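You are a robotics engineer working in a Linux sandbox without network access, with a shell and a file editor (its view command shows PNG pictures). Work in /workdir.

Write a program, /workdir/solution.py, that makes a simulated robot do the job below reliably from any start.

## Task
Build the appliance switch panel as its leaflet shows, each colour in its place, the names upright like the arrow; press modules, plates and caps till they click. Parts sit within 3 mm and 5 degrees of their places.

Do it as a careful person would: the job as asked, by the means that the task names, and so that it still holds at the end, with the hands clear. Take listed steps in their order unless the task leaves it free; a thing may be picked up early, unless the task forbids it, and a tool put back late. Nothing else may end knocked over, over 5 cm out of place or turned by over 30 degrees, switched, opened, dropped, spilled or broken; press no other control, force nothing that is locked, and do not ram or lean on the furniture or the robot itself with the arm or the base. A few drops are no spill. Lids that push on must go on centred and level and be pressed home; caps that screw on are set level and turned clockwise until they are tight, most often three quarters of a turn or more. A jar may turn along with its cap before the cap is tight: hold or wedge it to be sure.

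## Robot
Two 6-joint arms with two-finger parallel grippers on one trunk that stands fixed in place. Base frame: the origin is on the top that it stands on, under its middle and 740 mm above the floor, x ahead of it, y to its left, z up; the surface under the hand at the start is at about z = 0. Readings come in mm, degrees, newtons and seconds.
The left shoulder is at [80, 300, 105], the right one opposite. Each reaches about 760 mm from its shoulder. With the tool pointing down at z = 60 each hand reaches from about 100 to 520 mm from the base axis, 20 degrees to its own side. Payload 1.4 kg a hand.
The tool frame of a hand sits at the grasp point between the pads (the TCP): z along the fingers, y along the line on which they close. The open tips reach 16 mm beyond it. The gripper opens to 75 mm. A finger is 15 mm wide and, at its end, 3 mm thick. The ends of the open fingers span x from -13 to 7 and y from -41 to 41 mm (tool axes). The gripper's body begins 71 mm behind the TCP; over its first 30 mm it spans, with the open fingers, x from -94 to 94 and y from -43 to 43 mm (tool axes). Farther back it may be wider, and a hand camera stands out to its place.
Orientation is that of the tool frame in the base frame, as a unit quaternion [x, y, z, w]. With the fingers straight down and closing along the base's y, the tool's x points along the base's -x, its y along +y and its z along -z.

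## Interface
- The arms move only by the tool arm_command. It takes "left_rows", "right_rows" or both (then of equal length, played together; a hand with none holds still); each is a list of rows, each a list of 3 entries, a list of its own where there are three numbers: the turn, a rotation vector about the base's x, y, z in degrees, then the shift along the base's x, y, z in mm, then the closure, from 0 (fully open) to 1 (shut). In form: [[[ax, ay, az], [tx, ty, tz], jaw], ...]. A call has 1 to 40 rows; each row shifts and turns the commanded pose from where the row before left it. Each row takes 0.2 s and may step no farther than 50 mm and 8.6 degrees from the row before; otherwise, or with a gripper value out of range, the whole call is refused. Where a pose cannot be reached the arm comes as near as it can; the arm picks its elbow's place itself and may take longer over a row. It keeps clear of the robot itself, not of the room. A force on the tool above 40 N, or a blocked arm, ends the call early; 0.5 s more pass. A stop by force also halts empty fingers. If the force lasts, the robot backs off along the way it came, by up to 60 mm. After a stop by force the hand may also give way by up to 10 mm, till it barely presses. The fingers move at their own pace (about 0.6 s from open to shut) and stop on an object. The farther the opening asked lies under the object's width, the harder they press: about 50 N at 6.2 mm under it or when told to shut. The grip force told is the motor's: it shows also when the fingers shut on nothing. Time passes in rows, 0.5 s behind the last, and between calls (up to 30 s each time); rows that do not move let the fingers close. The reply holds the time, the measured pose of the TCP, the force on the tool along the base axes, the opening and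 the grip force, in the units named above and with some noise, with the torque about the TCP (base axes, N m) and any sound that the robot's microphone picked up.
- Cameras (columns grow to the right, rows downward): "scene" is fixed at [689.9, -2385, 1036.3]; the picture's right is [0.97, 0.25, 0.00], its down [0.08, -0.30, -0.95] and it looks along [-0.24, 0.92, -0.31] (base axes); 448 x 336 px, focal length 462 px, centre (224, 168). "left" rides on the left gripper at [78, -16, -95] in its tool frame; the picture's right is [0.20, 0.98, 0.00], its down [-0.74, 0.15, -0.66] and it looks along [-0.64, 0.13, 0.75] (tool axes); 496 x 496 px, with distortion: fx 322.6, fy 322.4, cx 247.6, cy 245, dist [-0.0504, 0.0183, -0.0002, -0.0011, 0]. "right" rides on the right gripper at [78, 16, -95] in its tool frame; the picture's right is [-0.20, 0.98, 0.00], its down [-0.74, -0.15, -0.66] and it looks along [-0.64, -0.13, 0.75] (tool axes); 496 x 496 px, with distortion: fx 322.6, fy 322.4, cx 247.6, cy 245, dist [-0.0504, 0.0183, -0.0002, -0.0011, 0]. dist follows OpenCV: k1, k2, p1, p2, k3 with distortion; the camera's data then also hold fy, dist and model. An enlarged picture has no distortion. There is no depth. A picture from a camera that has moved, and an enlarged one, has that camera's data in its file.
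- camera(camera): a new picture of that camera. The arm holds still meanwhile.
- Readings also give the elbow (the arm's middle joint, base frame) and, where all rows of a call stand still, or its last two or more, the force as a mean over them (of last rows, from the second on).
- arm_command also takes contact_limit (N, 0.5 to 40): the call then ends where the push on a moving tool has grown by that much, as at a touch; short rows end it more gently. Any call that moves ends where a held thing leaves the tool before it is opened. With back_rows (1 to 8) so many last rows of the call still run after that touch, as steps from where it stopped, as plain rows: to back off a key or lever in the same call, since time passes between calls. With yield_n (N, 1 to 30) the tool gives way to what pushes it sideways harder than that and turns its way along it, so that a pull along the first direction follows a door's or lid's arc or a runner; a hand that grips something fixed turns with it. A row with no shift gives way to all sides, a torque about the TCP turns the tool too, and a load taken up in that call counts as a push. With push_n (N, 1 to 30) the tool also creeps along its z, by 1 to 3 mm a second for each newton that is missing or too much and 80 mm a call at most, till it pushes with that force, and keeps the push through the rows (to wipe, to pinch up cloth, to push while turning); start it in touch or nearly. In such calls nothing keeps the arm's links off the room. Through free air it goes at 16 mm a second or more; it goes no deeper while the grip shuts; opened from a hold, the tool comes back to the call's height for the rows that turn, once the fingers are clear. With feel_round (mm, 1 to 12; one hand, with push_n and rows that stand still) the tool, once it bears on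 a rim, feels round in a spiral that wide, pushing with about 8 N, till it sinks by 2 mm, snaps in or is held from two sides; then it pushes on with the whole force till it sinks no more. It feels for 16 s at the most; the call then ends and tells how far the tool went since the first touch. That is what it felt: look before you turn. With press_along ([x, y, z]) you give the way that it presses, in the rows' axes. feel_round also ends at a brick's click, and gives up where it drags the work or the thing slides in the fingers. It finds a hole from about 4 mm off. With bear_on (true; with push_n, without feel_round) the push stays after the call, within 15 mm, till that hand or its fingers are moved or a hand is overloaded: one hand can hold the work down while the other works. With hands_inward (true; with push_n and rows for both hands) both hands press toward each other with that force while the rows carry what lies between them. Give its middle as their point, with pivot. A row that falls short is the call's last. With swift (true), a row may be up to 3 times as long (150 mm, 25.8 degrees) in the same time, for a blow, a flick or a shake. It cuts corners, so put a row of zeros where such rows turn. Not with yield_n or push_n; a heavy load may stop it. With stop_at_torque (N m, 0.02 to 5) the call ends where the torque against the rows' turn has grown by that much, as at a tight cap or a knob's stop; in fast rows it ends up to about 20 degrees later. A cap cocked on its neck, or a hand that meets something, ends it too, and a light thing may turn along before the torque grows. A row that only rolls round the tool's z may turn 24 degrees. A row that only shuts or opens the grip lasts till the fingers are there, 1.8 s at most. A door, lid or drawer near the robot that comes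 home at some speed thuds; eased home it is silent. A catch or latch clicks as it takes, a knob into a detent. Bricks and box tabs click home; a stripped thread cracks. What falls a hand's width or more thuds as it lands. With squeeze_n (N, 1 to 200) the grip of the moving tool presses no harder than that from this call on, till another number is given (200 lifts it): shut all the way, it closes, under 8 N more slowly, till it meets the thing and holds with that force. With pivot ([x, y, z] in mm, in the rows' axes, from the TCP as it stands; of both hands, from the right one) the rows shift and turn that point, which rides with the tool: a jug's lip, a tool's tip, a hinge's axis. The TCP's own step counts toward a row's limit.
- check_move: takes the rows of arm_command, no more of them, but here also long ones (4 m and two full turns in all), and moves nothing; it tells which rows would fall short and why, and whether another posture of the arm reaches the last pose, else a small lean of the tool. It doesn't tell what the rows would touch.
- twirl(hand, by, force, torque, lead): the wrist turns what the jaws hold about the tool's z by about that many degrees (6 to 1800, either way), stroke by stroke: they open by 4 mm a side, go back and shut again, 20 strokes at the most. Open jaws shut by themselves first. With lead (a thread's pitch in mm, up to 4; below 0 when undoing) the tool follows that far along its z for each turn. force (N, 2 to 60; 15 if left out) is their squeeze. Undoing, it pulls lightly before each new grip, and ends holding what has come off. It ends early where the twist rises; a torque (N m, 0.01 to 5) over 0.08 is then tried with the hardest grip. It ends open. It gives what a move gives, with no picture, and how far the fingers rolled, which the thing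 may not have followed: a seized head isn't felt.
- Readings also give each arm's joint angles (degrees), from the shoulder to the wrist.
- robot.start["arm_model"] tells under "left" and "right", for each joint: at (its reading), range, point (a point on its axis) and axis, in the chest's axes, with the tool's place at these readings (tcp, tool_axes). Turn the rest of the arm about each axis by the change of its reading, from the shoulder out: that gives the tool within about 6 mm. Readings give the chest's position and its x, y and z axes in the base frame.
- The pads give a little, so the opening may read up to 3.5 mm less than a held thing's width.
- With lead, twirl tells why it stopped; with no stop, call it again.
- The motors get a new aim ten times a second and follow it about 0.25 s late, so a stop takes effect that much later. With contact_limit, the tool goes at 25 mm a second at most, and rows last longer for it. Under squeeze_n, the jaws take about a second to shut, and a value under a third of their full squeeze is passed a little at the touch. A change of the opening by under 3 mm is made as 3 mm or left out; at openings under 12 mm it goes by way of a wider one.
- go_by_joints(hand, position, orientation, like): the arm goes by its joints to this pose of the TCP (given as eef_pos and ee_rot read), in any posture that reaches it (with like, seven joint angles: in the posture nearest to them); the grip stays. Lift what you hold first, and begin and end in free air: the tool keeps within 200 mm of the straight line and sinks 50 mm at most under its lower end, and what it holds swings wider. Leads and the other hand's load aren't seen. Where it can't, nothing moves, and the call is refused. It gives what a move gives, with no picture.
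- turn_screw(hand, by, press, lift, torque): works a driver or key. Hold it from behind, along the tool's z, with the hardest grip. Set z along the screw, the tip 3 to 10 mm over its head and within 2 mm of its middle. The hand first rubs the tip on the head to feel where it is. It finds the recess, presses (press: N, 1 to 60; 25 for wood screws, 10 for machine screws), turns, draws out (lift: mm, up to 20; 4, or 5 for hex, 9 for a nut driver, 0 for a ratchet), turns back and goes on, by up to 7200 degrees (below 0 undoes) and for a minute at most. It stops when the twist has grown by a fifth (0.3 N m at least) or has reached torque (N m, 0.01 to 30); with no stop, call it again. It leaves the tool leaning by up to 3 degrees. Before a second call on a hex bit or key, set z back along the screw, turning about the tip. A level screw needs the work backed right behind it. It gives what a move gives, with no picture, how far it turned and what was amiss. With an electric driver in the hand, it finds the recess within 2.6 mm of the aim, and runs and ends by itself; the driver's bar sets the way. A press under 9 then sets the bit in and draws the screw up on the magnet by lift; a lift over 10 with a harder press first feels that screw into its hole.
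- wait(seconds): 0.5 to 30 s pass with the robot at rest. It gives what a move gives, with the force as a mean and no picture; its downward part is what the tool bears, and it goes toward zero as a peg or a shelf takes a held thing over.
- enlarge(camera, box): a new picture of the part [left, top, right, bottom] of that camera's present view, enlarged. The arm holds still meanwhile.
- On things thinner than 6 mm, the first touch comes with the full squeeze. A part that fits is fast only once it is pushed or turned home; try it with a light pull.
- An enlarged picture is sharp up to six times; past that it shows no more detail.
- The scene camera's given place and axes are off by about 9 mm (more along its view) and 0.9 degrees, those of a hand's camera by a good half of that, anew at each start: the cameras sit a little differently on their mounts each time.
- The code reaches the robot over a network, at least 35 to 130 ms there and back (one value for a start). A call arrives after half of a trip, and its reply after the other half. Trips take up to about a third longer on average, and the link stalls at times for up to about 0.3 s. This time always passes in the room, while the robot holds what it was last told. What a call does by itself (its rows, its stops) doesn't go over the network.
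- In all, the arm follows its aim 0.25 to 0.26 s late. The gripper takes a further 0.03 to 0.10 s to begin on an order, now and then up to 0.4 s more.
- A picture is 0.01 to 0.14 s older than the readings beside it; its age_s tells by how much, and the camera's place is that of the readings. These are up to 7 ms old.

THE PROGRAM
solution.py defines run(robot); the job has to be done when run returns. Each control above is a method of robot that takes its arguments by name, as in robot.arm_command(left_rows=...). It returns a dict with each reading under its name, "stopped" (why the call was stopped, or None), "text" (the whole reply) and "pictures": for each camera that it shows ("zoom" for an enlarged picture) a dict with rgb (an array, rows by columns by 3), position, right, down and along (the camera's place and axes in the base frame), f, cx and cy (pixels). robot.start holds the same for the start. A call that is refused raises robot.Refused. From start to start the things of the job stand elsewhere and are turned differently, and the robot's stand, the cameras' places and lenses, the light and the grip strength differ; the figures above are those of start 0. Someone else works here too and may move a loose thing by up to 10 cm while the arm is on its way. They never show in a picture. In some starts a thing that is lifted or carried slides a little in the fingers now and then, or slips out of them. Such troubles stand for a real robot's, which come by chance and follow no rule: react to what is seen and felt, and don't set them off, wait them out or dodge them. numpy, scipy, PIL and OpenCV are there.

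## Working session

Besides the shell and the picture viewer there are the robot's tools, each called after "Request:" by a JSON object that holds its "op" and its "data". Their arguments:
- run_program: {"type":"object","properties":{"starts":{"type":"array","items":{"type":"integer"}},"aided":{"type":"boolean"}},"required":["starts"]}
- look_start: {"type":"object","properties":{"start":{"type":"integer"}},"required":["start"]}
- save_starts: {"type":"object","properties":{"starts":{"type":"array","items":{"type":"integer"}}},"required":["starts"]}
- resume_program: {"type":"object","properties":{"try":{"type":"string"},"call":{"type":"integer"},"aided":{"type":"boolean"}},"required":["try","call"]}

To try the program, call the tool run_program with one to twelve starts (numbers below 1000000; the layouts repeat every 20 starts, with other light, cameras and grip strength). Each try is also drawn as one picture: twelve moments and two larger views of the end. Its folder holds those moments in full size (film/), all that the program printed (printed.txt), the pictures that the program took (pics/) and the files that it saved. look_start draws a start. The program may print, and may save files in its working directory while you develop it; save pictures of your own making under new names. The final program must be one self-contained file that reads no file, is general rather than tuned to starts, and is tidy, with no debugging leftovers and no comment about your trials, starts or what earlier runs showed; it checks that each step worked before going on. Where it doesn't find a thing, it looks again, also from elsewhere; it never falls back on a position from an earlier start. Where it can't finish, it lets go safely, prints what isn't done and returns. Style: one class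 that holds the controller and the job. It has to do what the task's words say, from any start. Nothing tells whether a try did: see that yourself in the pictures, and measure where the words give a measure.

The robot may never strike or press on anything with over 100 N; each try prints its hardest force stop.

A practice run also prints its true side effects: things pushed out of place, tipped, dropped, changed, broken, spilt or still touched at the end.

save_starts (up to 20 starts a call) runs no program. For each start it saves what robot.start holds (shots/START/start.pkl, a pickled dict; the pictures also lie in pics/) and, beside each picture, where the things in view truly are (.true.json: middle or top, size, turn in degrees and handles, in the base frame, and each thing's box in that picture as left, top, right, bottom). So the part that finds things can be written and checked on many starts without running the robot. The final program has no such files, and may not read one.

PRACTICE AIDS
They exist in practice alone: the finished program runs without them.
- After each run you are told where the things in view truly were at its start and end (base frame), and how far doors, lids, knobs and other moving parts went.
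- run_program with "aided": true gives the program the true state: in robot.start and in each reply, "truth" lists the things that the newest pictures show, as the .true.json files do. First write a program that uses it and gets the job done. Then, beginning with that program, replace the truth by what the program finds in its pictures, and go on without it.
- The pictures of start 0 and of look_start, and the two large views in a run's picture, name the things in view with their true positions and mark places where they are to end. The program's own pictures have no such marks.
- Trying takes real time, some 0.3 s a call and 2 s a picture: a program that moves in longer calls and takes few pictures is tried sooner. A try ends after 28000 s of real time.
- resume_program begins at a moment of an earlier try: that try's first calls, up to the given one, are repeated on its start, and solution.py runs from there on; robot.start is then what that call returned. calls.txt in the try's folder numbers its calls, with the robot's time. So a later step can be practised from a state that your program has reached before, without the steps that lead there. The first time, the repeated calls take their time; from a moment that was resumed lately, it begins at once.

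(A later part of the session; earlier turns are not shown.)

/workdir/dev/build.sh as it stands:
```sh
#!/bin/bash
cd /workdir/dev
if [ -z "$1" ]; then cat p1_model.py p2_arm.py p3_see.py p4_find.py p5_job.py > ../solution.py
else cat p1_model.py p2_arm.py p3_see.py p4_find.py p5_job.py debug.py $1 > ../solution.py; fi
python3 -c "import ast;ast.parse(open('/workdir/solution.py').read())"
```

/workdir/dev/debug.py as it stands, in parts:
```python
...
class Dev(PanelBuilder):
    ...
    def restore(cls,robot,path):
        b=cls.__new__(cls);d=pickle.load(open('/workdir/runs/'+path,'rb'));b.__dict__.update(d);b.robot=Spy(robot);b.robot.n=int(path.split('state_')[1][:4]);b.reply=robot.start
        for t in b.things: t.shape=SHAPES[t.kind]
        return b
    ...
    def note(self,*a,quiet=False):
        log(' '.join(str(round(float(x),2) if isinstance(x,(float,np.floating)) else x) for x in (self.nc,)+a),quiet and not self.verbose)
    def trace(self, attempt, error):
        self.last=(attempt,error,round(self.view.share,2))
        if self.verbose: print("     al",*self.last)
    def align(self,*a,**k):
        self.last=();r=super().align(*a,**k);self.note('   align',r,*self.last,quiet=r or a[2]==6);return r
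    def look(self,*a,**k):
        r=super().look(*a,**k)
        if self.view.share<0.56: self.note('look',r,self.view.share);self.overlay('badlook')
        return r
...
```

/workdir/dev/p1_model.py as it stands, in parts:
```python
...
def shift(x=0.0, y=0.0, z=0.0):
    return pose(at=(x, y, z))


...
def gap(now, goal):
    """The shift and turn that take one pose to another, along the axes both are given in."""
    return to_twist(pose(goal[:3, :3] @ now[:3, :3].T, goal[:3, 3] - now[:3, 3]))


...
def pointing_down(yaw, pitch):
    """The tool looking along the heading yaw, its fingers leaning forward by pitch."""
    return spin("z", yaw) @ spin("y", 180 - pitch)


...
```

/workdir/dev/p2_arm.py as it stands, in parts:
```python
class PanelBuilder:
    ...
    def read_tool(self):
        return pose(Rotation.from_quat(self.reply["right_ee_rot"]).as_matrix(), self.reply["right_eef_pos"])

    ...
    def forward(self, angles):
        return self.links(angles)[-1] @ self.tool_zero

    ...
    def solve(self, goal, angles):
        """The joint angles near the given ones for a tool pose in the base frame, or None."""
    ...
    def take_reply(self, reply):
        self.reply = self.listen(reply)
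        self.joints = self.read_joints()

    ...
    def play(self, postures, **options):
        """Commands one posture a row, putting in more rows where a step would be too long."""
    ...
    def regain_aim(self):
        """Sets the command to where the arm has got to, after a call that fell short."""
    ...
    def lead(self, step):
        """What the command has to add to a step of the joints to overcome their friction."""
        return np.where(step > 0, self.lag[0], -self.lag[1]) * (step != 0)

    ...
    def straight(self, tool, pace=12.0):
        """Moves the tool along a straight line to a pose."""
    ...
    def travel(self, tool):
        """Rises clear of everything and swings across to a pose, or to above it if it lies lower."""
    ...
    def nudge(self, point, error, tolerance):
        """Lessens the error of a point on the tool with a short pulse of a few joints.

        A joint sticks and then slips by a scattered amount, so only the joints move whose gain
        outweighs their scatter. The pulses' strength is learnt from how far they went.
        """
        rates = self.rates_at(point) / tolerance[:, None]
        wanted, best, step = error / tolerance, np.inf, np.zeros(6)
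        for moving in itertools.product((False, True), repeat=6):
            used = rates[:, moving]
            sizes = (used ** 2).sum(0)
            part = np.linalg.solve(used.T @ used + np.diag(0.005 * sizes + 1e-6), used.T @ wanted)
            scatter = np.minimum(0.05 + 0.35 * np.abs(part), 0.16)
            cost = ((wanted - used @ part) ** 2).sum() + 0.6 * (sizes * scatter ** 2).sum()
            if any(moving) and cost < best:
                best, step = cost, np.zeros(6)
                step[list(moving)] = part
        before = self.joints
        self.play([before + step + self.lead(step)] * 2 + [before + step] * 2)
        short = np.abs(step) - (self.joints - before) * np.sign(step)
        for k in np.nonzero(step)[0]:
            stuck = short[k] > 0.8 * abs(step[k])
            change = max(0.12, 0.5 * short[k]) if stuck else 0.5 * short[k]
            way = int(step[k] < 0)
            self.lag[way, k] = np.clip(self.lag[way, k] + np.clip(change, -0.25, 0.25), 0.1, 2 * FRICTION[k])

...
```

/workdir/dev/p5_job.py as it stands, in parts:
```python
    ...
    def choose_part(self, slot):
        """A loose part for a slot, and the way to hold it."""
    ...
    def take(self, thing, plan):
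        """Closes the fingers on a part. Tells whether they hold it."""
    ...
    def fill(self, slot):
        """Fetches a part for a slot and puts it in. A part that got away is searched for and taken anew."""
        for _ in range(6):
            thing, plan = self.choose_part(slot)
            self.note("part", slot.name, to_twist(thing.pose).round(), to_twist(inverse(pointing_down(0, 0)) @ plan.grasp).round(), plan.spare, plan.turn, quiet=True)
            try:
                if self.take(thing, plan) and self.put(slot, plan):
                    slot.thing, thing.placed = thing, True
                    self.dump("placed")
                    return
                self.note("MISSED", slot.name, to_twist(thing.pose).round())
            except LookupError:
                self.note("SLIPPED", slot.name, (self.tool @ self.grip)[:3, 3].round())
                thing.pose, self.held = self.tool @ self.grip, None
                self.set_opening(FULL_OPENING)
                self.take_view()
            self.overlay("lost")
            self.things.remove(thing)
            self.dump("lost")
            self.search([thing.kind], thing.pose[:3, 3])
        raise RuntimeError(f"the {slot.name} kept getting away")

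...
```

```bash
cd /workdir && head -120 runs/022_start203/log.txt | cut -c1-150 | grep -v "seen\|inspect"
```

```text
5 labels [np.float64(0.53), np.float64(0.0), np.float64(0.5), np.float64(0.0)]
11 refit cap [-0.62 -0.39 -0.    0.    0.   -0.  ] 0.89
11 found cap None [163.  21.  12.   0.  -0.  -0.]
12 refit cap [-0.41 -0.24 -0.    0.   -0.   -0.  ] 0.86
12 found cap None [163.  64.  12.   0.  -0.  -0.]
13 refit cap [-0.56 -0.24 -0.   -0.   -0.   -0.  ] 0.88
13 found cap None [163. -22.  12.  -0.  -0.  -0.]
14 refit switch [-0.41 -0.1  -0.    0.   -0.    0.08] 0.84
14 name blue [0.4  0.02]
14 found switch blue [220. -85.  12.   0.  -0.  -0.]
15 refit cap [-0.44 -0.49 -0.   -0.    0.   -0.  ] 0.9
15 found cap None [163. 107.  12.  -0.  -0.   0.]
16 refit plate [-0.12 -0.39  0.    0.   -0.    0.06] 0.94
16 found plate None [285.  90.  20.   0.  -0.  -0.]
17 refit switch [-0.53 -0.12 -0.   -0.   -0.   -0.01] 0.85
17 name yellow [0.32 0.02]
17 found switch yellow [159. -85.  12.  -0.  -0.  -0.]
18 refit plate [-0.16 -0.35 -0.   -0.   -0.   -0.05] 0.94
18 found plate None [285.   4.  20.  -0.  -0.  -0.]
19 refit switch [-0.65 -0.12 -0.    0.   -0.   -0.12] 0.88
19 name red [0.39 0.02]
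19 found switch red [279. -85.  12.   0.  -0.  -0.]
22 refit frame [-0.75  0.21  0.    0.   -0.   -0.04] 0.71
23 refit switch [-0.54  0.19 -0.   -0.    0.    0.12] 0.83
23 name green [0.4  0.01]
23 found switch green [339. -85.  12.  -0.   0.  -0.]
24 refit frame [-0.78  0.02 -0.    0.   -0.   -0.58] 0.52
27 refit frame [-0.03  0.28  0.    0.    0.   -0.02] 0.91
27 found frame None [-285.   90.   20.    0.    0.    0.]
27 refit frame [-0.  0.  0.  0.  0.  0.] 0.83
27 found frame None [-285.    4.   20.    0.    0.    0.]
28 refit fuse [0.06 0.12 0.   0.   0.   0.  ] 0.88
28 found fuse black [-165.   -9.   15.    0.    0.    0.]
29 refit fuse [0.06 0.2  0.   0.   0.   0.  ] 0.93
29 found fuse red [-165.   27.   15.    0.    0.    0.]
30 refit fuse [0.05 0.38 0.   0.   0.   0.  ] 0.91
30 found fuse red [-165.   63.   15.    0.    0.    0.]
31 refit fuse [0.06 0.61 0.   0.   0.   0.  ] 0.89
31 found fuse black [-165.  100.   15.    0.    0.    0.]
34 refit holder [ 0.21  0.02 -0.    0.    0.    0.09] 0.85
34 found holder None [-220.  -85.   12.    0.    0.    0.]
35 refit holder [ 0.    0.08 -0.    0.    0.    0.09] 0.83
35 found holder None [-340.  -85.   12.    0.    0.    0.]
36 refit holder [ 0.11  0.03 -0.    0.    0.   -0.12] 0.86
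36 found holder None [-280.  -85.   12.    0.    0.    0.]
37 refit holder [-0.03 -0.01 -0.    0.    0.   -0.58] 0.81
37 found holder None [-160.  -85.   12.    0.    0.    0.]
37 kit ['blue switch 4', 'green switch 3', 'yellow switch 2', 'red switch 1', 'black fuse 4', 'red fuse 3', 'black fuse 2', 'red fuse 1'] []
38 part frame 1 [-285.   90.   20.    0.    0.    0.] [ -0.   0. -17.   0.   0.   0.] 16 0
40 refit frame [ 0.12 -0.35  0.   -0.   -0.    0.03] 0.85
42 refit frame [ 0.24 -0.13  0.   -0.   -0.   -0.09] 0.82
42    align True 0 [ 0.16  0.92 -2.08  0.11 -0.07 -0.29] 0.82
44 refit frame [-0.   -0.02  0.   -0.    0.    0.04] 0.83
50    align True 3 [ 0.01  0.62  0.6   0.31 -0.21 -0.39] 0.85
52 closed 51.0 37.5 [ 0.05 -0.38  0.04 -0.3   0.21 -0.1 ] 0.81
54 held [-0.01 -0.    0.15 -0.1  -0.06 -0.03] 0.87 0.81 51.0
!! 55 arm_command 73.7 stopped in row 5 (right hand): the held thing left the tool; the commanded pose is now the measured one []
55 SLIPPED frame 1 [-284.   84.   76.]
61 refit frame [ 0.24 -0.3   0.    0.    0.   -0.04] 0.87
61 found frame None [-285.   88.   20.    0.    0.    1.]
62 part frame 1 [-285.    4.   20.    0.    0.    0.] [ -0.   0. -17.   0.   0.   0.] 16 0
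```

```bash
cd /workdir && python3 - <<'EOF'
import cv2,numpy as np,glob
fs=['runs/022_start200/o0419_lost.jpg','runs/022_start207/o0213_lost.jpg','runs/022_start200/o0314_hover.jpg','runs/022_start200/o0316_stalled.jpg']
ims=[cv2.resize(cv2.imread(f),(700,700),interpolation=cv2.INTER_AREA) for f in fs]
cv2.imwrite('/tmp/m.png',np.vstack([np.hstack(ims[:2]),np.hstack(ims[2:])]))
EOF
grep -n "" runs/022_start200/log.txt | sed -n '/part blue/,/part red/p' | cut -d: -f2- | cut -c1-160; ls runs/022_start200/pics | tail -3; cat runs/022_start200/pics/$(ls runs/022_start200/pics | grep json | tail -1)
```

```text
127 part blue switch 4 [219. -85.  12.   0.  -0.  -0.] [  1.   0. -40.   0.  -5.   0.] 16 0
130 refit switch [ 0.15 -0.1   0.   -0.    0.    0.01] 0.77
132 refit switch [-0.01 -0.01  0.   -0.   -0.   -0.06] 0.78
136    align True 2 [ 0.76  0.39 -2.47 -0.27 -0.19  0.15] 0.73
138 refit switch [0.1  0.09 0.   0.   0.   0.06] 0.79
144    align True 3 [ 1.1   0.54  0.09 -0.03 -0.94  0.18] 0.74
147 closed 41.0 50.0 [ 0.12 -0.4  -0.05 -0.19 -0.05 -0.16] 0.7
150 held [-0.15  0.05 -0.12  0.12  0.48  0.01] 0.75 0.7 41.0
154 held [ 0.12 -0.19 -0.05 -0.33 -0.24 -0.27] 0.72 0.75 41.0
154 refit frame [ 0.34  0.    0.    0.   -0.    0.26] 0.68
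157 held [-0.1   0.06 -0.03  0.14  0.23  0.03] 0.73 0.72 41.0
157 refit frame [ 0.01  0.03  0.    0.   -0.   -0.19] 0.63
160    align True 1 [ 0.63  0.3   1.53  0.5  -0.52 -0.13] 0.68
165    align True 2 [ 0.19  0.35  1.28  0.46 -0.45  0.34] 0.68
166 held [ 0.01  0.01 -0.02  0.04  0.04 -0.02] 0.74 0.73 41.0
168 sunk switch off [-0.82 -0.95 20.53 -0.71  0.68 -0.4 ] fit [-1.34 -0.79 21.07 -0.72  0.86 -0.4 ] 0.82 F None 41.0
171 held [ 0.01 -0.01 -0.01 -0.01 -0.01 -0.02] 0.74 0.74 41.0
171 refit frame [ 0.04 -0.01  0.    0.   -0.   -0.02] 0.59
176    align True 2 [ 0.68  1.16  1.37  0.16 -0.14 -0.08] 0.68
193    align True 8 [ 0.41  0.25  0.41 -0.15  0.08  0.33] 0.68
194 held [-0.    0.03  0.01  0.04 -0.01 -0.03] 0.75 0.74 41.0
196 sunk switch off [-0.49 -0.41 18.36 -0.19  0.4  -0.41] fit [-0.98 -0.38 18.82 -0.41  0.61 -0.54] 0.82 F None 41.0
!! 201 arm_command 232.2 None ['heard: snap']
202 click 20
203 pressed switch off [ 0.64 -0.51 -0.44  0.03  0.76 -0.82] fit [ 0.43 -0.67  0.02 -0.47  0.52 -1.09] 0.81 F [1.23, 0.4, 19.79] 41.0
209 sits blue switch 4 [-0.35  0.03 -0.06  0.12  0.08 -0.24] 0.77
209 refit switch [-0.35 -0.01 -0.    0.    0.   -0.26] 0.77
210 part green switch 3 [339. -85.  12.   0.  -0.  -0.] [  8.   0. -41.   0. -30.   0.] 16 0
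213 refit switch [ 0.8   0.36  0.   -0.    0.    0.69] 0.78
215 refit switch [-0.17 -0.2   0.   -0.   -0.   -0.41] 0.79
217    align True 1 [ 1.7  -0.54  3.07  0.09  0.27  0.01] 0.8
219 refit switch [-0.06 -0.05  0.   -0.    0.   -0.32] 0.77
233    align True 7 [-0.45  0.04 -0.09  0.06  0.37  0.29] 0.72
236 closed 41.0 50.1 [-0.52  0.19  0.02  0.1   0.9   0.14] 0.72
239 held [ 0.2  -0.09  0.03 -0.21 -0.26 -0.04] 0.75 0.72 41.0
243 held [-0.87  0.05 -0.24 -0.15  0.08 -0.1 ] 0.71 0.75 41.0
243 refit frame [-0.39 -0.02  0.   -0.    0.    0.08] 0.69
246 held [ 0.23  0.02 -0.11  0.1  -0.04 -0.19] 0.7 0.71 41.0
246 refit frame [-0.02  0.03  0.   -0.   -0.    0.09] 0.78
251    align True 2 [ 0.55 -0.04 -0.26 -0.01 -0.03  0.05] 0.73
256    align True 2 [ 0.29 -0.02 -0.31 -0.03  0.05  0.26] 0.73
257 held [-0.05 -0.05 -0.07 -0.07  0.23 -0.1 ] 0.73 0.7 41.0
259 sunk switch off [-0.54  0.12 16.45 -0.87  0.72 -0.5 ] fit [-0.84  0.03 16.36 -1.07  1.18 -0.99] 0.73 F None 41.0
!! 264 arm_command 300.8 None ['heard: snap']
265 click 20
266 pressed switch off [-0.56 -0.51  0.47 -1.24  0.91 -0.64] fit [-0.18 -0.49  0.42 -1.11  0.4  -0.97] 0.68 F [1.72, 0.07, 19.47] 41.0
272 sits green switch 3 [-0.4  -0.01  0.51 -0.5   0.39 -0.42] 0.67
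272 refit switch [ 0.35  0.13  0.   -0.    0.   -0.73] 0.59
273 part yellow switch 2 [159. -85.  12.  -0.  -0.   0.] [ -0.   0. -40.   0.   0.   0.] 16 0
276 refit switch [-0.11 -0.2  -0.    0.   -0.    0.06] 0.76
278 refit switch [ 0.4   0.27  0.   -0.    0.    0.03] 0.75
280    align True 1 [-1.02 -0.68 -3.21 -0.73  0.25  0.12] 0.71
282 refit switch [ 0.48  0.31  0.   -0.    0.    0.36] 0.76
286    align True 2 [-0.86 -0.14  0.21 -0.34  0.82  0.34] 0.69
289 closed 41.0 49.8 [-0.03 -0.09  0.02 -0.9   0.17 -0.55] 0.71
292 held [-0.11  0.16  0.04  0.24  0.23  0.1 ] 0.75 0.71 41.0
296 held [-0.01  0.07  0.06  0.11 -0.1  -0.01] 0.73 0.75 41.0
296 refit frame [-0.07 -0.08 -0.   -0.    0.   -0.01] 0.69
299 held [-0.05  0.12  0.05  0.2   0.02  0.07] 0.73 0.73 41.0
299 refit frame [ 0.03 -0.   -0.    0.   -0.    0.01] 0.67
302    align True 1 [ 0.42  0.43  0.54 -0.38 -0.13  0.23] 0.75
313    align True 5 [ 0.22  0.25 -0.46 -0.45 -0.18  0.21] 0.75
314 held [-0.02 -0.11  0.02 -0.18  0.02 -0.09] 0.68 0.73 41.0
316 sunk switch off [-0.34 -0.43 20.49 -0.02  0.42 -0.33] fit [-0.63 -0.54 20.43 -0.01  0.9  -0.35] 0.82 F None 41.0
319 held [ 0.02  0.09  0.02  0.14 -0.15  0.03] 0.75 0.68 41.0
319 refit frame [ 0.02  0.03 -0.    0.    0.    0.06] 0.65
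320    align True 0 [-0.14  0.51  0.37  0.39 -0.53  0.34] 0.74
323    align True 1 [-0.04  0.2  -0.76  0.37 -0.55  0.58] 0.75
324 held [-0.03  0.05  0.01  0.08  0.16  0.06] 0.72 0.75 41.0
326 sunk switch off [-0.22 -0.35 20.28 -0.43  0.94 -0.51] fit [-0.61 -0.67 20.49 -1.12  1.25 -0.97] 0.78 F None 41.0
329 held [-0.02 -0.11  0.01 -0.19  0.05 -0.08] 0.69 0.72 41.0
329 refit frame [ 0.02 -0.13 -0.    0.    0.   -0.15] 0.56
332    align True 1 [ 1.    0.87 -0.53  0.6  -0.42 -0.17] 0.74
343    align True 5 [-0.25 -0.12  0.12  0.17  0.13 -0.26] 0.73
344 held [ 0.02  0.08 -0.01  0.15 -0.04  0.06] 0.74 0.69 41.0
346 sunk switch off [-0.17 -0.25 20.36 -0.33  0.16  0.29] fit [-0.54 -0.55 20.59 -0.96  0.44 -0.16] 0.79 F None 41.0
349 held [ 0.02 -0.01  0.   -0.   -0.04 -0.01] 0.69 0.74 41.0
349 refit frame [ 0.    0.08 -0.    0.    0.    0.11] 0.6
352    align True 1 [-0.3  -0.43 -0.08  0.23 -0.01  0.07] 0.73
357    align True 2 [-0.23 -0.35 -0.04  0.22 -0.04  0.06] 0.73
358 held [-0.03 -0.12  0.01 -0.23  0.04 -0.09] 0.69 0.69 41.0
360 sunk switch off [-0.41 -0.44 19.29 -0.61  0.55 -0.07] fit [-0.65 -0.52 19.12 -0.48  1.02 -0.08] 0.81 F None 41.0
!! 365 arm_command 397.5 None ['heard: snap']
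366 click 20
367 pressed switch off [ 0.09 -0.58  0.23 -0.17 -0.39 -0.14] fit [-0.21 -0.68 -0.15 -0.07  0.45 -0.11] 0.77 F [2.49, -0.21, 20.67] 41.0
373 sits yellow switch 2 [-0.71 -0.26  0.27  0.1   0.95 -0.06] 0.76
373 refit switch [-0.23 -0.33  0.    0.    0.    0.01] 0.73
374 part red switch 1 [279. -85.  12.   0.  -0.  -0.] [  4.   0. -41.   0. -15.   0.] 16 0
457_right.png
459_right.json
459_right.png
{"position": [437.0, -451.3, 123.7], "right": [0.8499, 0.5245, 0.0518], "down": [0.285, -0.5401, 0.7919], "along": [0.4433, -0.6582, -0.6085], "f": 322.6, "cx": 247.6, "cy": 245.0, "fy": 322.4, "dist": [-0.0504, 0.0183, -0.0002, -0.0011, 0], "model": "radial", "age_s": 0.03}
```

View /tmp/m.png

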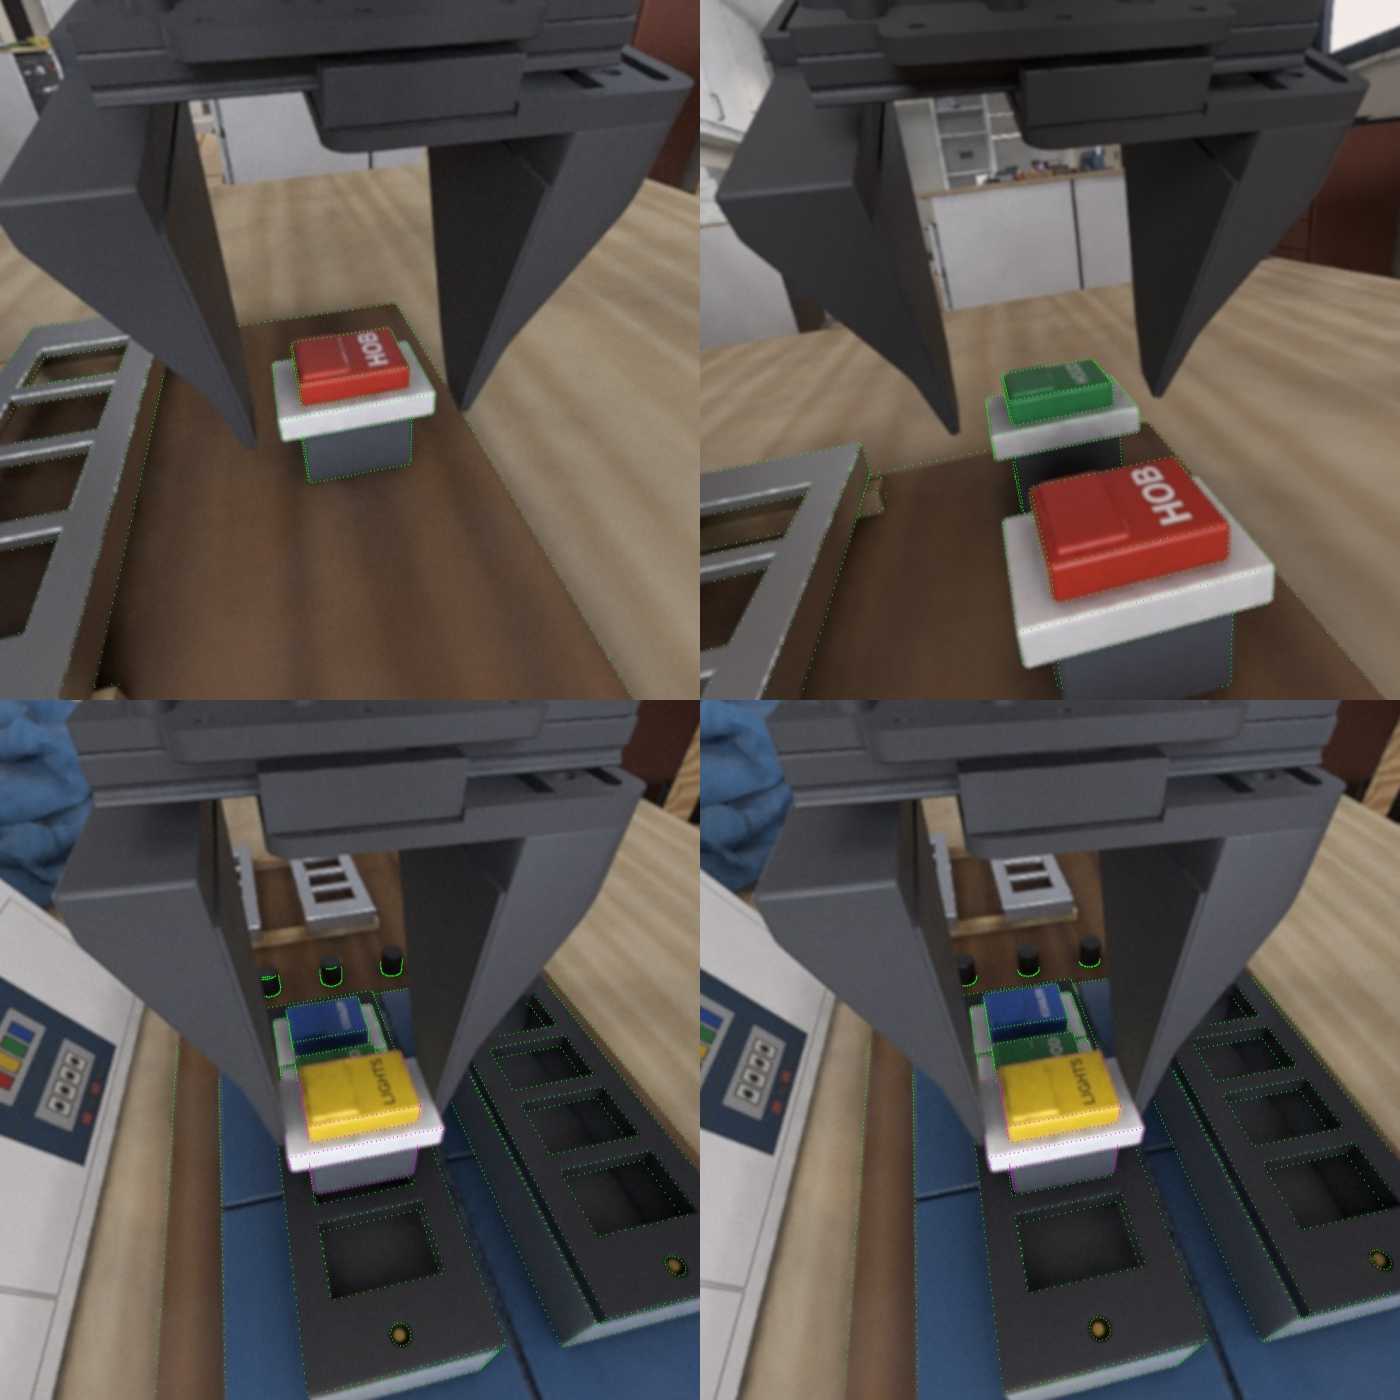

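```bash
cd /workdir/dev && python3 - <<'EOF'
s=open('p5_job.py').read()
s=s.replace("            self.things.remove(thing)\n","            self.things = [other for other in self.things if other is not thing]\n")
open('p5_job.py','w').write(s)
s=open('p2_arm.py').read()
s=s.replace('''        short = np.abs(step) - (self.joints - before) * np.sign(step)
''','''        self.note("      nudge", error, step, self.joints - before, self.lead(step), quiet=True)
        short = np.abs(step) - (self.joints - before) * np.sign(step)
''')
open('p2_arm.py','w').write(s)
s=open('debug.py').read()
s=s.replace('''        if self.verbose: print("     al",*self.last)\n''','')
open('debug.py','w').write(s)
EOF
cat > t6.py <<'EOF'
def run(robot):
    b=Dev.restore(robot,'022_start200/state_0371_placed.pkl');b.look();b.verbose=True
    print(b.lag,b.bias)
    slot=b.steps[1][3];t,p=b.choose_part(slot);print(b.take(t,p),b.joints)
EOF
./build.sh t6.py
```

```text
(no output)
```

Request:
{"op": "resume_program", "data": {"try": "022_start200", "call": 371}}

```text
start 200: the program ran to its end; ended at 450 s after 47 calls; force stops 0; side effects: none; picture: runs/023_start200/film.png
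truly, at the start (base frame, mm): grid frame middle [219.0, -14.0, 24.0], turned -45.0 degrees; grid frame middle [158.0, -75.0, 24.0], turned -45.0 degrees; front plate middle [622.0, -417.0, 26.0], turned -45.0 degrees; front plate middle [561.0, -478.0, 26.0], turned -45.0 degrees; red switch module middle [495.0, -537.0, 31.0], turned -45.0 degrees; fuse holder middle [184.0, -226.0, 31.0], turned -45.0 degrees; yellow switch module middle [410.0, -453.0, 31.0], turned -45.0 degrees; fuse holder middle [141.0, -184.0, 31.0], turned -45.0 degrees; green switch module middle [537.0, -580.0, 31.0], turned -45.0 degrees; fuse holder middle [99.0, -141.0, 31.0], turned -45.0 degrees; blue switch module middle [453.0, -495.0, 31.0], turned -45.0 degrees; fuse holder middle [57.0, -99.0, 31.0], turned -45.0 degrees; tiled switch panel middle [357.0, -279.0, 42.0], turned -45.0 degrees; switch panel leaflet middle [536.0, -90.0, 133.0], turned -48.0 degrees; switch kit board middle [357.0, -279.0, 13.0], turned -45.0 degrees
truly, at the end (base frame, mm): grid frame middle [328.0, -307.0, 70.0], turned -45.0 degrees; front plate middle [622.0, -417.0, 26.0], turned -45.0 degrees; front plate middle [561.0, -478.0, 26.0], turned -45.0 degrees; red switch module middle [495.0, -537.0, 31.0], turned -45.0 degrees; fuse holder middle [184.0, -226.0, 31.0], turned -45.0 degrees; fuse holder middle [141.0, -184.0, 31.0], turned -45.0 degrees; fuse holder middle [99.0, -141.0, 31.0], turned -45.0 degrees; tiled switch panel middle [357.0, -279.0, 42.0], turned -45.0 degrees; switch kit board middle [357.0, -279.0, 13.0], turned -45.0 degrees; blue t-shirt middle [877.0, -427.0, 44.0], its own corners (two of the hem, then the upper outer ends) [[938.0, -355.0, 4.0], [883.0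, -448.0, 2.0], [843.0, -279.0, 12.0], [968.0, -421.0, 1.0]], the middle of its top edge [777.0, -483.0, 4.0], 12% lying open; switch panel leaflet middle [536.0, -90.0, 133.0], turned -48.0 degrees
-0.03 -0.12 -0.02 -0.06 -0.01] [-0.   -0.   -1.4   0.79 -0.73 -0.  ]
391       nudge [ 3.22  0.85  5.11  0.58 -0.96  0.12] [ 0.    0.   -1.1   0.22  0.   -0.07] [ 0.05 -0.    0.01  0.01  0.   -0.07] [-0.   -0.   -1.4   0.91 -0.   -0.69]
393       nudge [ 3.26  0.87  5.06  0.6  -0.96  0.09] [ 0.    0.   -1.09  0.2   0.   -0.05] [-0.06  0.22 -0.44  0.25  0.04  0.02] [-0.   -0.   -1.4   1.03 -0.   -0.68]
395       nudge [ 3.19  0.87  4.98  0.63 -0.95  0.06] [ 0.    0.   -1.07  0.2   0.    0.  ] [-0.04 -0.12  0.18 -0.1  -0.01 -0.02] [-0.  -0.  -1.4  1.  -0.  -0. ]
397       nudge [ 3.18  0.89  4.8   0.6  -0.93  0.06] [ 0.    0.   -1.03  0.17  0.    0.  ] [ 0.01 -0.01 -0.01  0.07 -0.    0.01] [-0.   -0.   -1.4   1.15 -0.   -0.  ]
399       nudge [ 3.41  0.99  4.71  0.62 -0.98  0.06] [ 0.    0.   -1.01  0.09  0.    0.  ] [-0.03 -0.06 -0.49  0.29 -0.01 -0.02] [-0.  -0.  -1.4  1.2 -0.  -0. ]
401       nudge [ 2.69  0.78  1.85  0.52 -0.74  0.06] [ 0.    0.   -0.37 -0.3   0.    0.  ] [-0.03 -0.02  0.6  -0.76 -0.01  0.06] [-0.  -0.  -1.4 -0.6 -0.  -0. ]
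403       nudge [ 1.41  0.46  4.21  0.45 -0.51  0.07] [ 0.    0.   -0.92  0.47  0.    0.07] [-0.02 -0.13  0.69 -0.01 -0.03 -0.08] [-0.   -0.   -1.4   1.1  -0.    0.65]
405       nudge [ 3.8   1.19  6.43  0.64 -1.09  0.05] [ 0.    0.   -1.39  0.34  0.    0.1 ] [-0.04 -0.11  0.69 -0.32 -0.03  0.21] [-0.   -0.   -1.4   1.34 -0.    0.77]
407       nudge [ 4.79  1.4   8.88  0.7  -1.36  0.27] [ 0.    0.   -1.93  0.61  0.    0.  ] [-0.   -0.01 -0.01 -0.07 -0.   -0.  ] [-0.  -0.  -1.4  1.4 -0.  -0. ]
409       nudge [ 4.5   1.34  8.78  0.72 -1.31  0.25] [ 0.    0.   -1.91  0.65  0.    0.  ] [ 0.02  0.11 -0.3   0.26  0.05  0.01] [-0.  -0.  -1.4  1.4 -0.  -0. ]
411       nudge [ 4.81  1.48  8.38  0.77 -1.37  0.26] [ 0.    0.   -1.82  0.5  -0.06  0.  ] [ 0.01  0.1  -1.13  0.5  -0.13  0.01] [-0.   -0.   -1.4   1.4  -0.74 -0.  ]
413       nudge [ 2.93  0.68  3.83  0.44 -0.83  0.26] [ 0.    0.   -0.8   0.    0.   -0.23] [ 0.01 -0.05  0.06 -0.09  0.03 -0.48] [-0.  -0.  -1.4 -0.  -0.  -0.8]
415       nudge [ 2.71  1.04  3.72  0.53 -0.77 -0.21] [ 0.    0.   -0.77  0.    0.    0.27] [ 0.02 -0.09  0.17 -0.12  0.02  0.39] [-0.   -0.   -1.4  -0.   -0.    0.72]
417       nudge [ 2.63  0.75  3.69  0.4  -0.73  0.2 ] [ 0.    0.   -0.78  0.07  0.   -0.06] [-0.02  0.   -0.   -0.   -0.01 -0.08] [-0.   -0.   -1.4   1.4  -0.   -0.68]
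418    align False 16 [ 2.65  0.85  3.68  0.43 -0.74  0.12] 0.89
False [-28.53  54.03  41.98  72.56  93.59  18.  ]
```

```bash
cd /workdir && head -22 runs/023_start200/printed.txt | cut -c1-220
```

```text
[[0.55 1.22 0.62 0.87 0.88 0.61]
 [0.55 0.94 0.78 1.   0.68 0.83]] [ 0.    0.33 -0.12 -1.78  1.56 -1.75]
376 refit switch [ 0.47 -0.09  0.    0.   -0.    0.23] 0.84
378 refit switch [ 0.02 -0.05  0.   -0.   -0.   -0.09] 0.81
379       nudge [ 5.2   1.17 -0.65  0.27 -0.46 -0.  ] [ 0.    1.05 -1.76  0.    0.11 -0.02] [ 0.11 -0.31  0.42 -0.44  0.1  -0.14] [-0.    1.13 -0.74 -0.    0.79 -0.74]
381       nudge [ 4.19  0.93 -1.23  0.24 -0.14 -0.1 ] [ 0.    0.94 -1.43  0.    0.09  0.  ] [ 0.01  0.06  0.37 -0.45  0.05 -0.  ] [-0.    1.38 -0.99 -0.    0.8  -0.  ]
383       nudge [ 3.44  0.82  0.99  0.23 -0.15 -0.12] [ 0.   -0.07  0.   -0.75  0.05  0.  ] [-0.03 -0.44  1.54 -1.45  0.1  -0.03] [-0.   -1.   -0.   -0.85  0.82 -0.  ]
384    align True 3 [ 1.46  0.82  3.95  0.26  0.23 -0.07] 0.81
386 refit switch [ 0.11  0.02  0.   -0.   -0.    0.05] 0.8
387       nudge [ 2.77  1.3   3.28  0.7  -0.82 -0.06] [ 0.    0.   -0.71  0.   -0.12  0.21] [ 0.03 -0.22  0.96 -0.53 -0.04  0.18] [-0.   -0.   -1.24 -0.   -0.69  0.63]
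389       nudge [ 3.64  1.22  5.71  0.65 -1.04  0.13] [ 0.    0.   -1.23  0.22 -0.07  0.  ] [-0.01 -0.03 -0.12 -0.02 -0.06 -0.01] [-0.   -0.   -1.4   0.79 -0.73 -0.  ]
391       nudge [ 3.22  0.85  5.11  0.58 -0.96  0.12] [ 0.    0.   -1.1   0.22  0.   -0.07] [ 0.05 -0.    0.01  0.01  0.   -0.07] [-0.   -0.   -1.4   0.91 -0.   -0.69]
393       nudge [ 3.26  0.87  5.06  0.6  -0.96  0.09] [ 0.    0.   -1.09  0.2   0.   -0.05] [-0.06  0.22 -0.44  0.25  0.04  0.02] [-0.   -0.   -1.4   1.03 -0.   -0.68]
395       nudge [ 3.19  0.87  4.98  0.63 -0.95  0.06] [ 0.    0.   -1.07  0.2   0.    0.  ] [-0.04 -0.12  0.18 -0.1  -0.01 -0.02] [-0.  -0.  -1.4  1.  -0.  -0. ]
397       nudge [ 3.18  0.89  4.8   0.6  -0.93  0.06] [ 0.    0.   -1.03  0.17  0.    0.  ] [ 0.01 -0.01 -0.01  0.07 -0.    0.01] [-0.   -0.   -1.4   1.15 -0.   -0.  ]
399       nudge [ 3.41  0.99  4.71  0.62 -0.98  0.06] [ 0.    0.   -1.01  0.09  0.    0.  ] [-0.03 -0.06 -0.49  0.29 -0.01 -0.02] [-0.  -0.  -1.4  1.2 -0.  -0. ]
401       nudge [ 2.69  0.78  1.85  0.52 -0.74  0.06] [ 0.    0.   -0.37 -0.3   0.    0.  ] [-0.03 -0.02  0.6  -0.76 -0.01  0.06] [-0.  -0.  -1.4 -0.6 -0.  -0. ]
403       nudge [ 1.41  0.46  4.21  0.45 -0.51  0.07] [ 0.    0.   -0.92  0.47  0.    0.07] [-0.02 -0.13  0.69 -0.01 -0.03 -0.08] [-0.   -0.   -1.4   1.1  -0.    0.65]
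405       nudge [ 3.8   1.19  6.43  0.64 -1.09  0.05] [ 0.    0.   -1.39  0.34  0.    0.1 ] [-0.04 -0.11  0.69 -0.32 -0.03  0.21] [-0.   -0.   -1.4   1.34 -0.    0.77]
407       nudge [ 4.79  1.4   8.88  0.7  -1.36  0.27] [ 0.    0.   -1.93  0.61  0.    0.  ] [-0.   -0.01 -0.01 -0.07 -0.   -0.  ] [-0.  -0.  -1.4  1.4 -0.  -0. ]
409       nudge [ 4.5   1.34  8.78  0.72 -1.31  0.25] [ 0.    0.   -1.91  0.65  0.    0.  ] [ 0.02  0.11 -0.3   0.26  0.05  0.01] [-0.  -0.  -1.4  1.4 -0.  -0. ]
411       nudge [ 4.81  1.48  8.38  0.77 -1.37  0.26] [ 0.    0.   -1.82  0.5  -0.06  0.  ] [ 0.01  0.1  -1.13  0.5  -0.13  0.01] [-0.   -0.   -1.4   1.4  -0.74 -0.  ]
```

```bash
cd /workdir/dev && cat > t6.py <<'EOF'
def offset(b):
    q=b.joints.copy();out=[]
    for s in (1,-1,1,-1):
        b.play([q+2.5*s]*3+[q]*3);out.append(b.joints-q)
    m=np.mean(out,0);print('mean',m,'half',(out[2]-out[3])/2,'cart',gap(b.forward(q),b.forward(q+m)))
def run(robot):
    b=Dev.restore(robot,'022_start200/state_0371_placed.pkl');b.look()
    b.straight(shift(z=30)@b.tool)
    print(robot.check_move(right_rows=[[[0,0,0],[0,0,0],b.jaw]])['text'])
    print(robot.check_move(right_rows=[[[0,0,0],[900,0,0],b.jaw]])['text'],b.aim[:3,3])
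    offset(b)
    T=shift(280,-85,100)@pointing_down(0,15);b.travel(T);print(b.joints);offset(b)
    b.reply['stopped']=None;b.regain_aim();offset(b)
    T=shift(0,-85,150)@pointing_down(0,0);b.travel(T);print(b.joints);offset(b)
EOF
./build.sh t6.py
```

```text
(no output)
```

Request:
{"op": "resume_program", "data": {"try": "022_start200", "call": 371}}

```text
start 200: the program ran to its end; ended at 444 s after 23 calls; force stops 0; side effects: none; picture: runs/024_start200/film.png
truly, at the start (base frame, mm): grid frame middle [219.0, -14.0, 24.0], turned -45.0 degrees; grid frame middle [158.0, -75.0, 24.0], turned -45.0 degrees; front plate middle [622.0, -417.0, 26.0], turned -45.0 degrees; front plate middle [561.0, -478.0, 26.0], turned -45.0 degrees; red switch module middle [495.0, -537.0, 31.0], turned -45.0 degrees; fuse holder middle [184.0, -226.0, 31.0], turned -45.0 degrees; yellow switch module middle [410.0, -453.0, 31.0], turned -45.0 degrees; fuse holder middle [141.0, -184.0, 31.0], turned -45.0 degrees; green switch module middle [537.0, -580.0, 31.0], turned -45.0 degrees; fuse holder middle [99.0, -141.0, 31.0], turned -45.0 degrees; blue switch module middle [453.0, -495.0, 31.0], turned -45.0 degrees; fuse holder middle [57.0, -99.0, 31.0], turned -45.0 degrees; tiled switch panel middle [357.0, -279.0, 42.0], turned -45.0 degrees; switch panel leaflet middle [536.0, -90.0, 133.0], turned -48.0 degrees; switch kit board middle [357.0, -279.0, 13.0], turned -45.0 degrees
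truly, at the end (base frame, mm): grid frame middle [328.0, -307.0, 70.0], turned -45.0 degrees; grid frame middle [385.0, -251.0, 70.0], turned -45.0 degrees; front plate middle [622.0, -417.0, 26.0], turned -45.0 degrees; front plate middle [561.0, -478.0, 26.0], turned -45.0 degrees; red switch module middle [495.0, -537.0, 31.0], turned -45.0 degrees; fuse holder middle [184.0, -226.0, 31.0], turned -45.0 degrees; yellow switch module middle [375.0, -242.0, 70.0], turned -45.0 degrees; fuse holder middle [141.0, -184.0, 31.0], turned -45.0 degrees; fuse cap middle [487.0, -380.0, 20.0], turned -45.0 degrees; green switch module middle [395.0, -261.0, 70.0], turned -46.0 degrees; fuse holder middle [99.0, -141.0, 31.0], turned -45.0 degrees; fuse cap middle [518.0, -349.0, 20.0], turned -45.0 degrees; blue switch module middle [415.0, -281.0, 70.0], turned -45.0 degrees; fuse holder middle [57.0, -99.0, 31.0], turned -45.0 degrees; fuse cap middle [548.0, -319.0, 20.0], turned -45.0 degrees; tiled switch panel middle [357.0, -279.0, 42.0], turned -45.0 degrees
every row is in reach
right hand would fall short: row 1 (row 1: joint 4 at its end (1 is at the shoulder); short by 840.0 mm and 0.0 degrees; no clear posture reaches the last pose from here) [ 373.68 -240.94  139.72]
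mean [ 0.16 -0.38  0.94 -0.44  0.01  0.21] half [0.36 1.21 0.35 0.71 0.64 0.63] cart [-2.03  0.78 -1.92 -0.02  0.12 -0.06]
[-28.6   46.41  37.98  76.2   93.42  18.03]
mean [ 0.01 -1.12  1.89 -0.7  -0.19  0.04] half [ 0.16  1.15 -0.1   1.02  0.66  0.59] cart [-2.1   1.92  0.49  0.2  -0.04  0.04]
mean [-0.03 -0.16  0.54 -0.18  0.11 -0.11] half [0.22 0.81 1.09 0.43 0.71 0.31] cart [-1.04 -0.14 -1.29 -0.02  0.25  0.03]
[-14.71   3.92  94.72  83.59  89.42  32.48]
mean [ 0.13  0.57 -0.14 -0.02  0.05  0.1 ] half [0.32 1.01 0.49 0.63 0.57 0.54] cart [ 1.17  0.2  -1.74  0.05  0.4   0.03]
```

```bash
cd /workdir/dev && cat > t6.py <<'EOF'
def bound(b,d):
    lo,hi=0,256.
    for _ in range(11):
        m=(lo+hi)/2
        if 'every row' in b.robot.check_move(right_rows=[[[0,0,0],list(np.array(d)*m),b.jaw]])['text']: lo=m
        else: hi=m
    return lo
def goto(b,P):
    b.take_reply(b.robot.go_by_joints(hand='right',position=P[:3,3].tolist(),like=list(b.reply['right_joint angles']),orientation=Rotation.from_matrix(P[:3,:3]).as_quat().tolist()));b.aim=P
def run(robot):
    b=Dev.restore(robot,'022_start200/state_0371_placed.pkl');b.look()
    b.straight(shift(z=40)@b.tool);P=b.aim.copy();q=b.solve(P,b.joints)
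    print('before',bound(b,(1.,0,0)),gap(P,b.read_tool()))
    for s in (1,-1):
        b.play([q+s*np.array([3,-3,3,3,3,3])]*3);goto(b,P);print(s,bound(b,(1.,0,0)),gap(P,b.read_tool()),b.joints-q,b.reply['clock'])
        b.play([q]*4);print('   rest',b.joints-q)
EOF
./build.sh t6.py
```

```text
(no output)
```

Request:
{"op": "resume_program", "data": {"try": "022_start200", "call": 371}}

```text
start 200: the program ran to its end; ended at 416 s after 41 calls; force stops 0; side effects: none; picture: runs/025_start200/film.png
truly, at the start (base frame, mm): grid frame middle [219.0, -14.0, 24.0], turned -45.0 degrees; grid frame middle [158.0, -75.0, 24.0], turned -45.0 degrees; front plate middle [622.0, -417.0, 26.0], turned -45.0 degrees; front plate middle [561.0, -478.0, 26.0], turned -45.0 degrees; red switch module middle [495.0, -537.0, 31.0], turned -45.0 degrees; fuse holder middle [184.0, -226.0, 31.0], turned -45.0 degrees; yellow switch module middle [410.0, -453.0, 31.0], turned -45.0 degrees; fuse holder middle [141.0, -184.0, 31.0], turned -45.0 degrees; green switch module middle [537.0, -580.0, 31.0], turned -45.0 degrees; fuse holder middle [99.0, -141.0, 31.0], turned -45.0 degrees; blue switch module middle [453.0, -495.0, 31.0], turned -45.0 degrees; fuse holder middle [57.0, -99.0, 31.0], turned -45.0 degrees; tiled switch panel middle [357.0, -279.0, 42.0], turned -45.0 degrees; switch panel leaflet middle [536.0, -90.0, 133.0], turned -48.0 degrees; switch kit board middle [357.0, -279.0, 13.0], turned -45.0 degrees
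truly, at the end (base frame, mm): grid frame middle [328.0, -307.0, 70.0], turned -45.0 degrees; grid frame middle [385.0, -251.0, 70.0], turned -45.0 degrees; front plate middle [622.0, -417.0, 26.0], turned -45.0 degrees; front plate middle [561.0, -478.0, 26.0], turned -45.0 degrees; red switch module middle [495.0, -537.0, 31.0], turned -45.0 degrees; fuse holder middle [184.0, -226.0, 31.0], turned -45.0 degrees; fuse cap middle [457.0, -410.0, 20.0], turned -45.0 degrees; yellow switch module middle [375.0, -242.0, 70.0], turned -45.0 degrees; fuse holder middle [141.0, -184.0, 31.0], turned -45.0 degrees; fuse cap middle [487.0, -380.0, 20.0], turned -45.0 degrees; green switch module middle [395.0, -261.0, 70.0], turned -46.0 degrees; fuse holder middle [99.0, -141.0, 31.0], turned -45.0 degrees; fuse cap middle [518.0, -349.0, 20.0], turned -45.0 degrees; blue switch module middle [415.0, -281.0, 70.0], turned -45.0 degrees; fuse holder middle [57.0, -99.0, 31.0], turned -45.0 degrees; tiled switch panel middle [357.0, -279.0, 42.0], turned -45.0 degrees
before 47.125 [-2.81 -0.24 -1.72 -0.08  0.15  0.01]
1 46.25 [-7.41 -0.94  0.98 -1.28  0.55 -0.45] [ 0.48 -1.09  1.1   0.68  1.2   0.95] 409.9
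   rest [ 0.43 -1.09  1.04  0.32  0.75  0.59]
-1 46.25 [ 7.09  1.36 -4.22  0.98 -0.31  0.41] [-0.26  1.33 -0.69 -0.94 -0.94 -0.71] 413.9
   rest [-0.21  0.94 -0.39 -0.71 -0.54 -0.35]
```

```bash
cd /workdir && for d in runs/022_* runs/021_*; do echo $d $(stat -c '%y' $d/pics/000_right.png $d/printed.txt $d/film.png $d/solution.py $(ls $d/o0* 2>/dev/null| head -1) | cut -c12-19); done; nproc; sed -n '/part frame 1/,$p' runs/022_start203/log.txt | grep -c "align"; grep "align True" runs/022_start20*/log.txt | awk '{print $4}' | sort -n | uniq -c
```

```text
runs/022_start200 00:00:00 09:03:49 00:00:00 08:51:07 08:51:30
runs/022_start203 00:00:00 09:06:46 00:00:00 08:51:07 08:51:31
runs/022_start207 00:00:00 08:56:52 00:00:00 08:51:07 08:51:32
runs/021_start101 00:00:00 08:36:14 00:00:00 08:35:56
runs/021_start107 00:00:00 08:36:25 00:00:00 08:36:08
runs/021_start113 00:00:00 08:36:36 00:00:00 08:35:54
runs/021_start118 00:00:00 08:36:14 00:00:00 08:35:56
runs/021_start123 00:00:00 08:36:25 00:00:00 08:36:08
runs/021_start136 00:00:00 08:36:14 00:00:00 08:35:57
2
39
     10 0
     35 1
     15 2
     10 3
      3 4
      5 5
      1 7
      1 8
```

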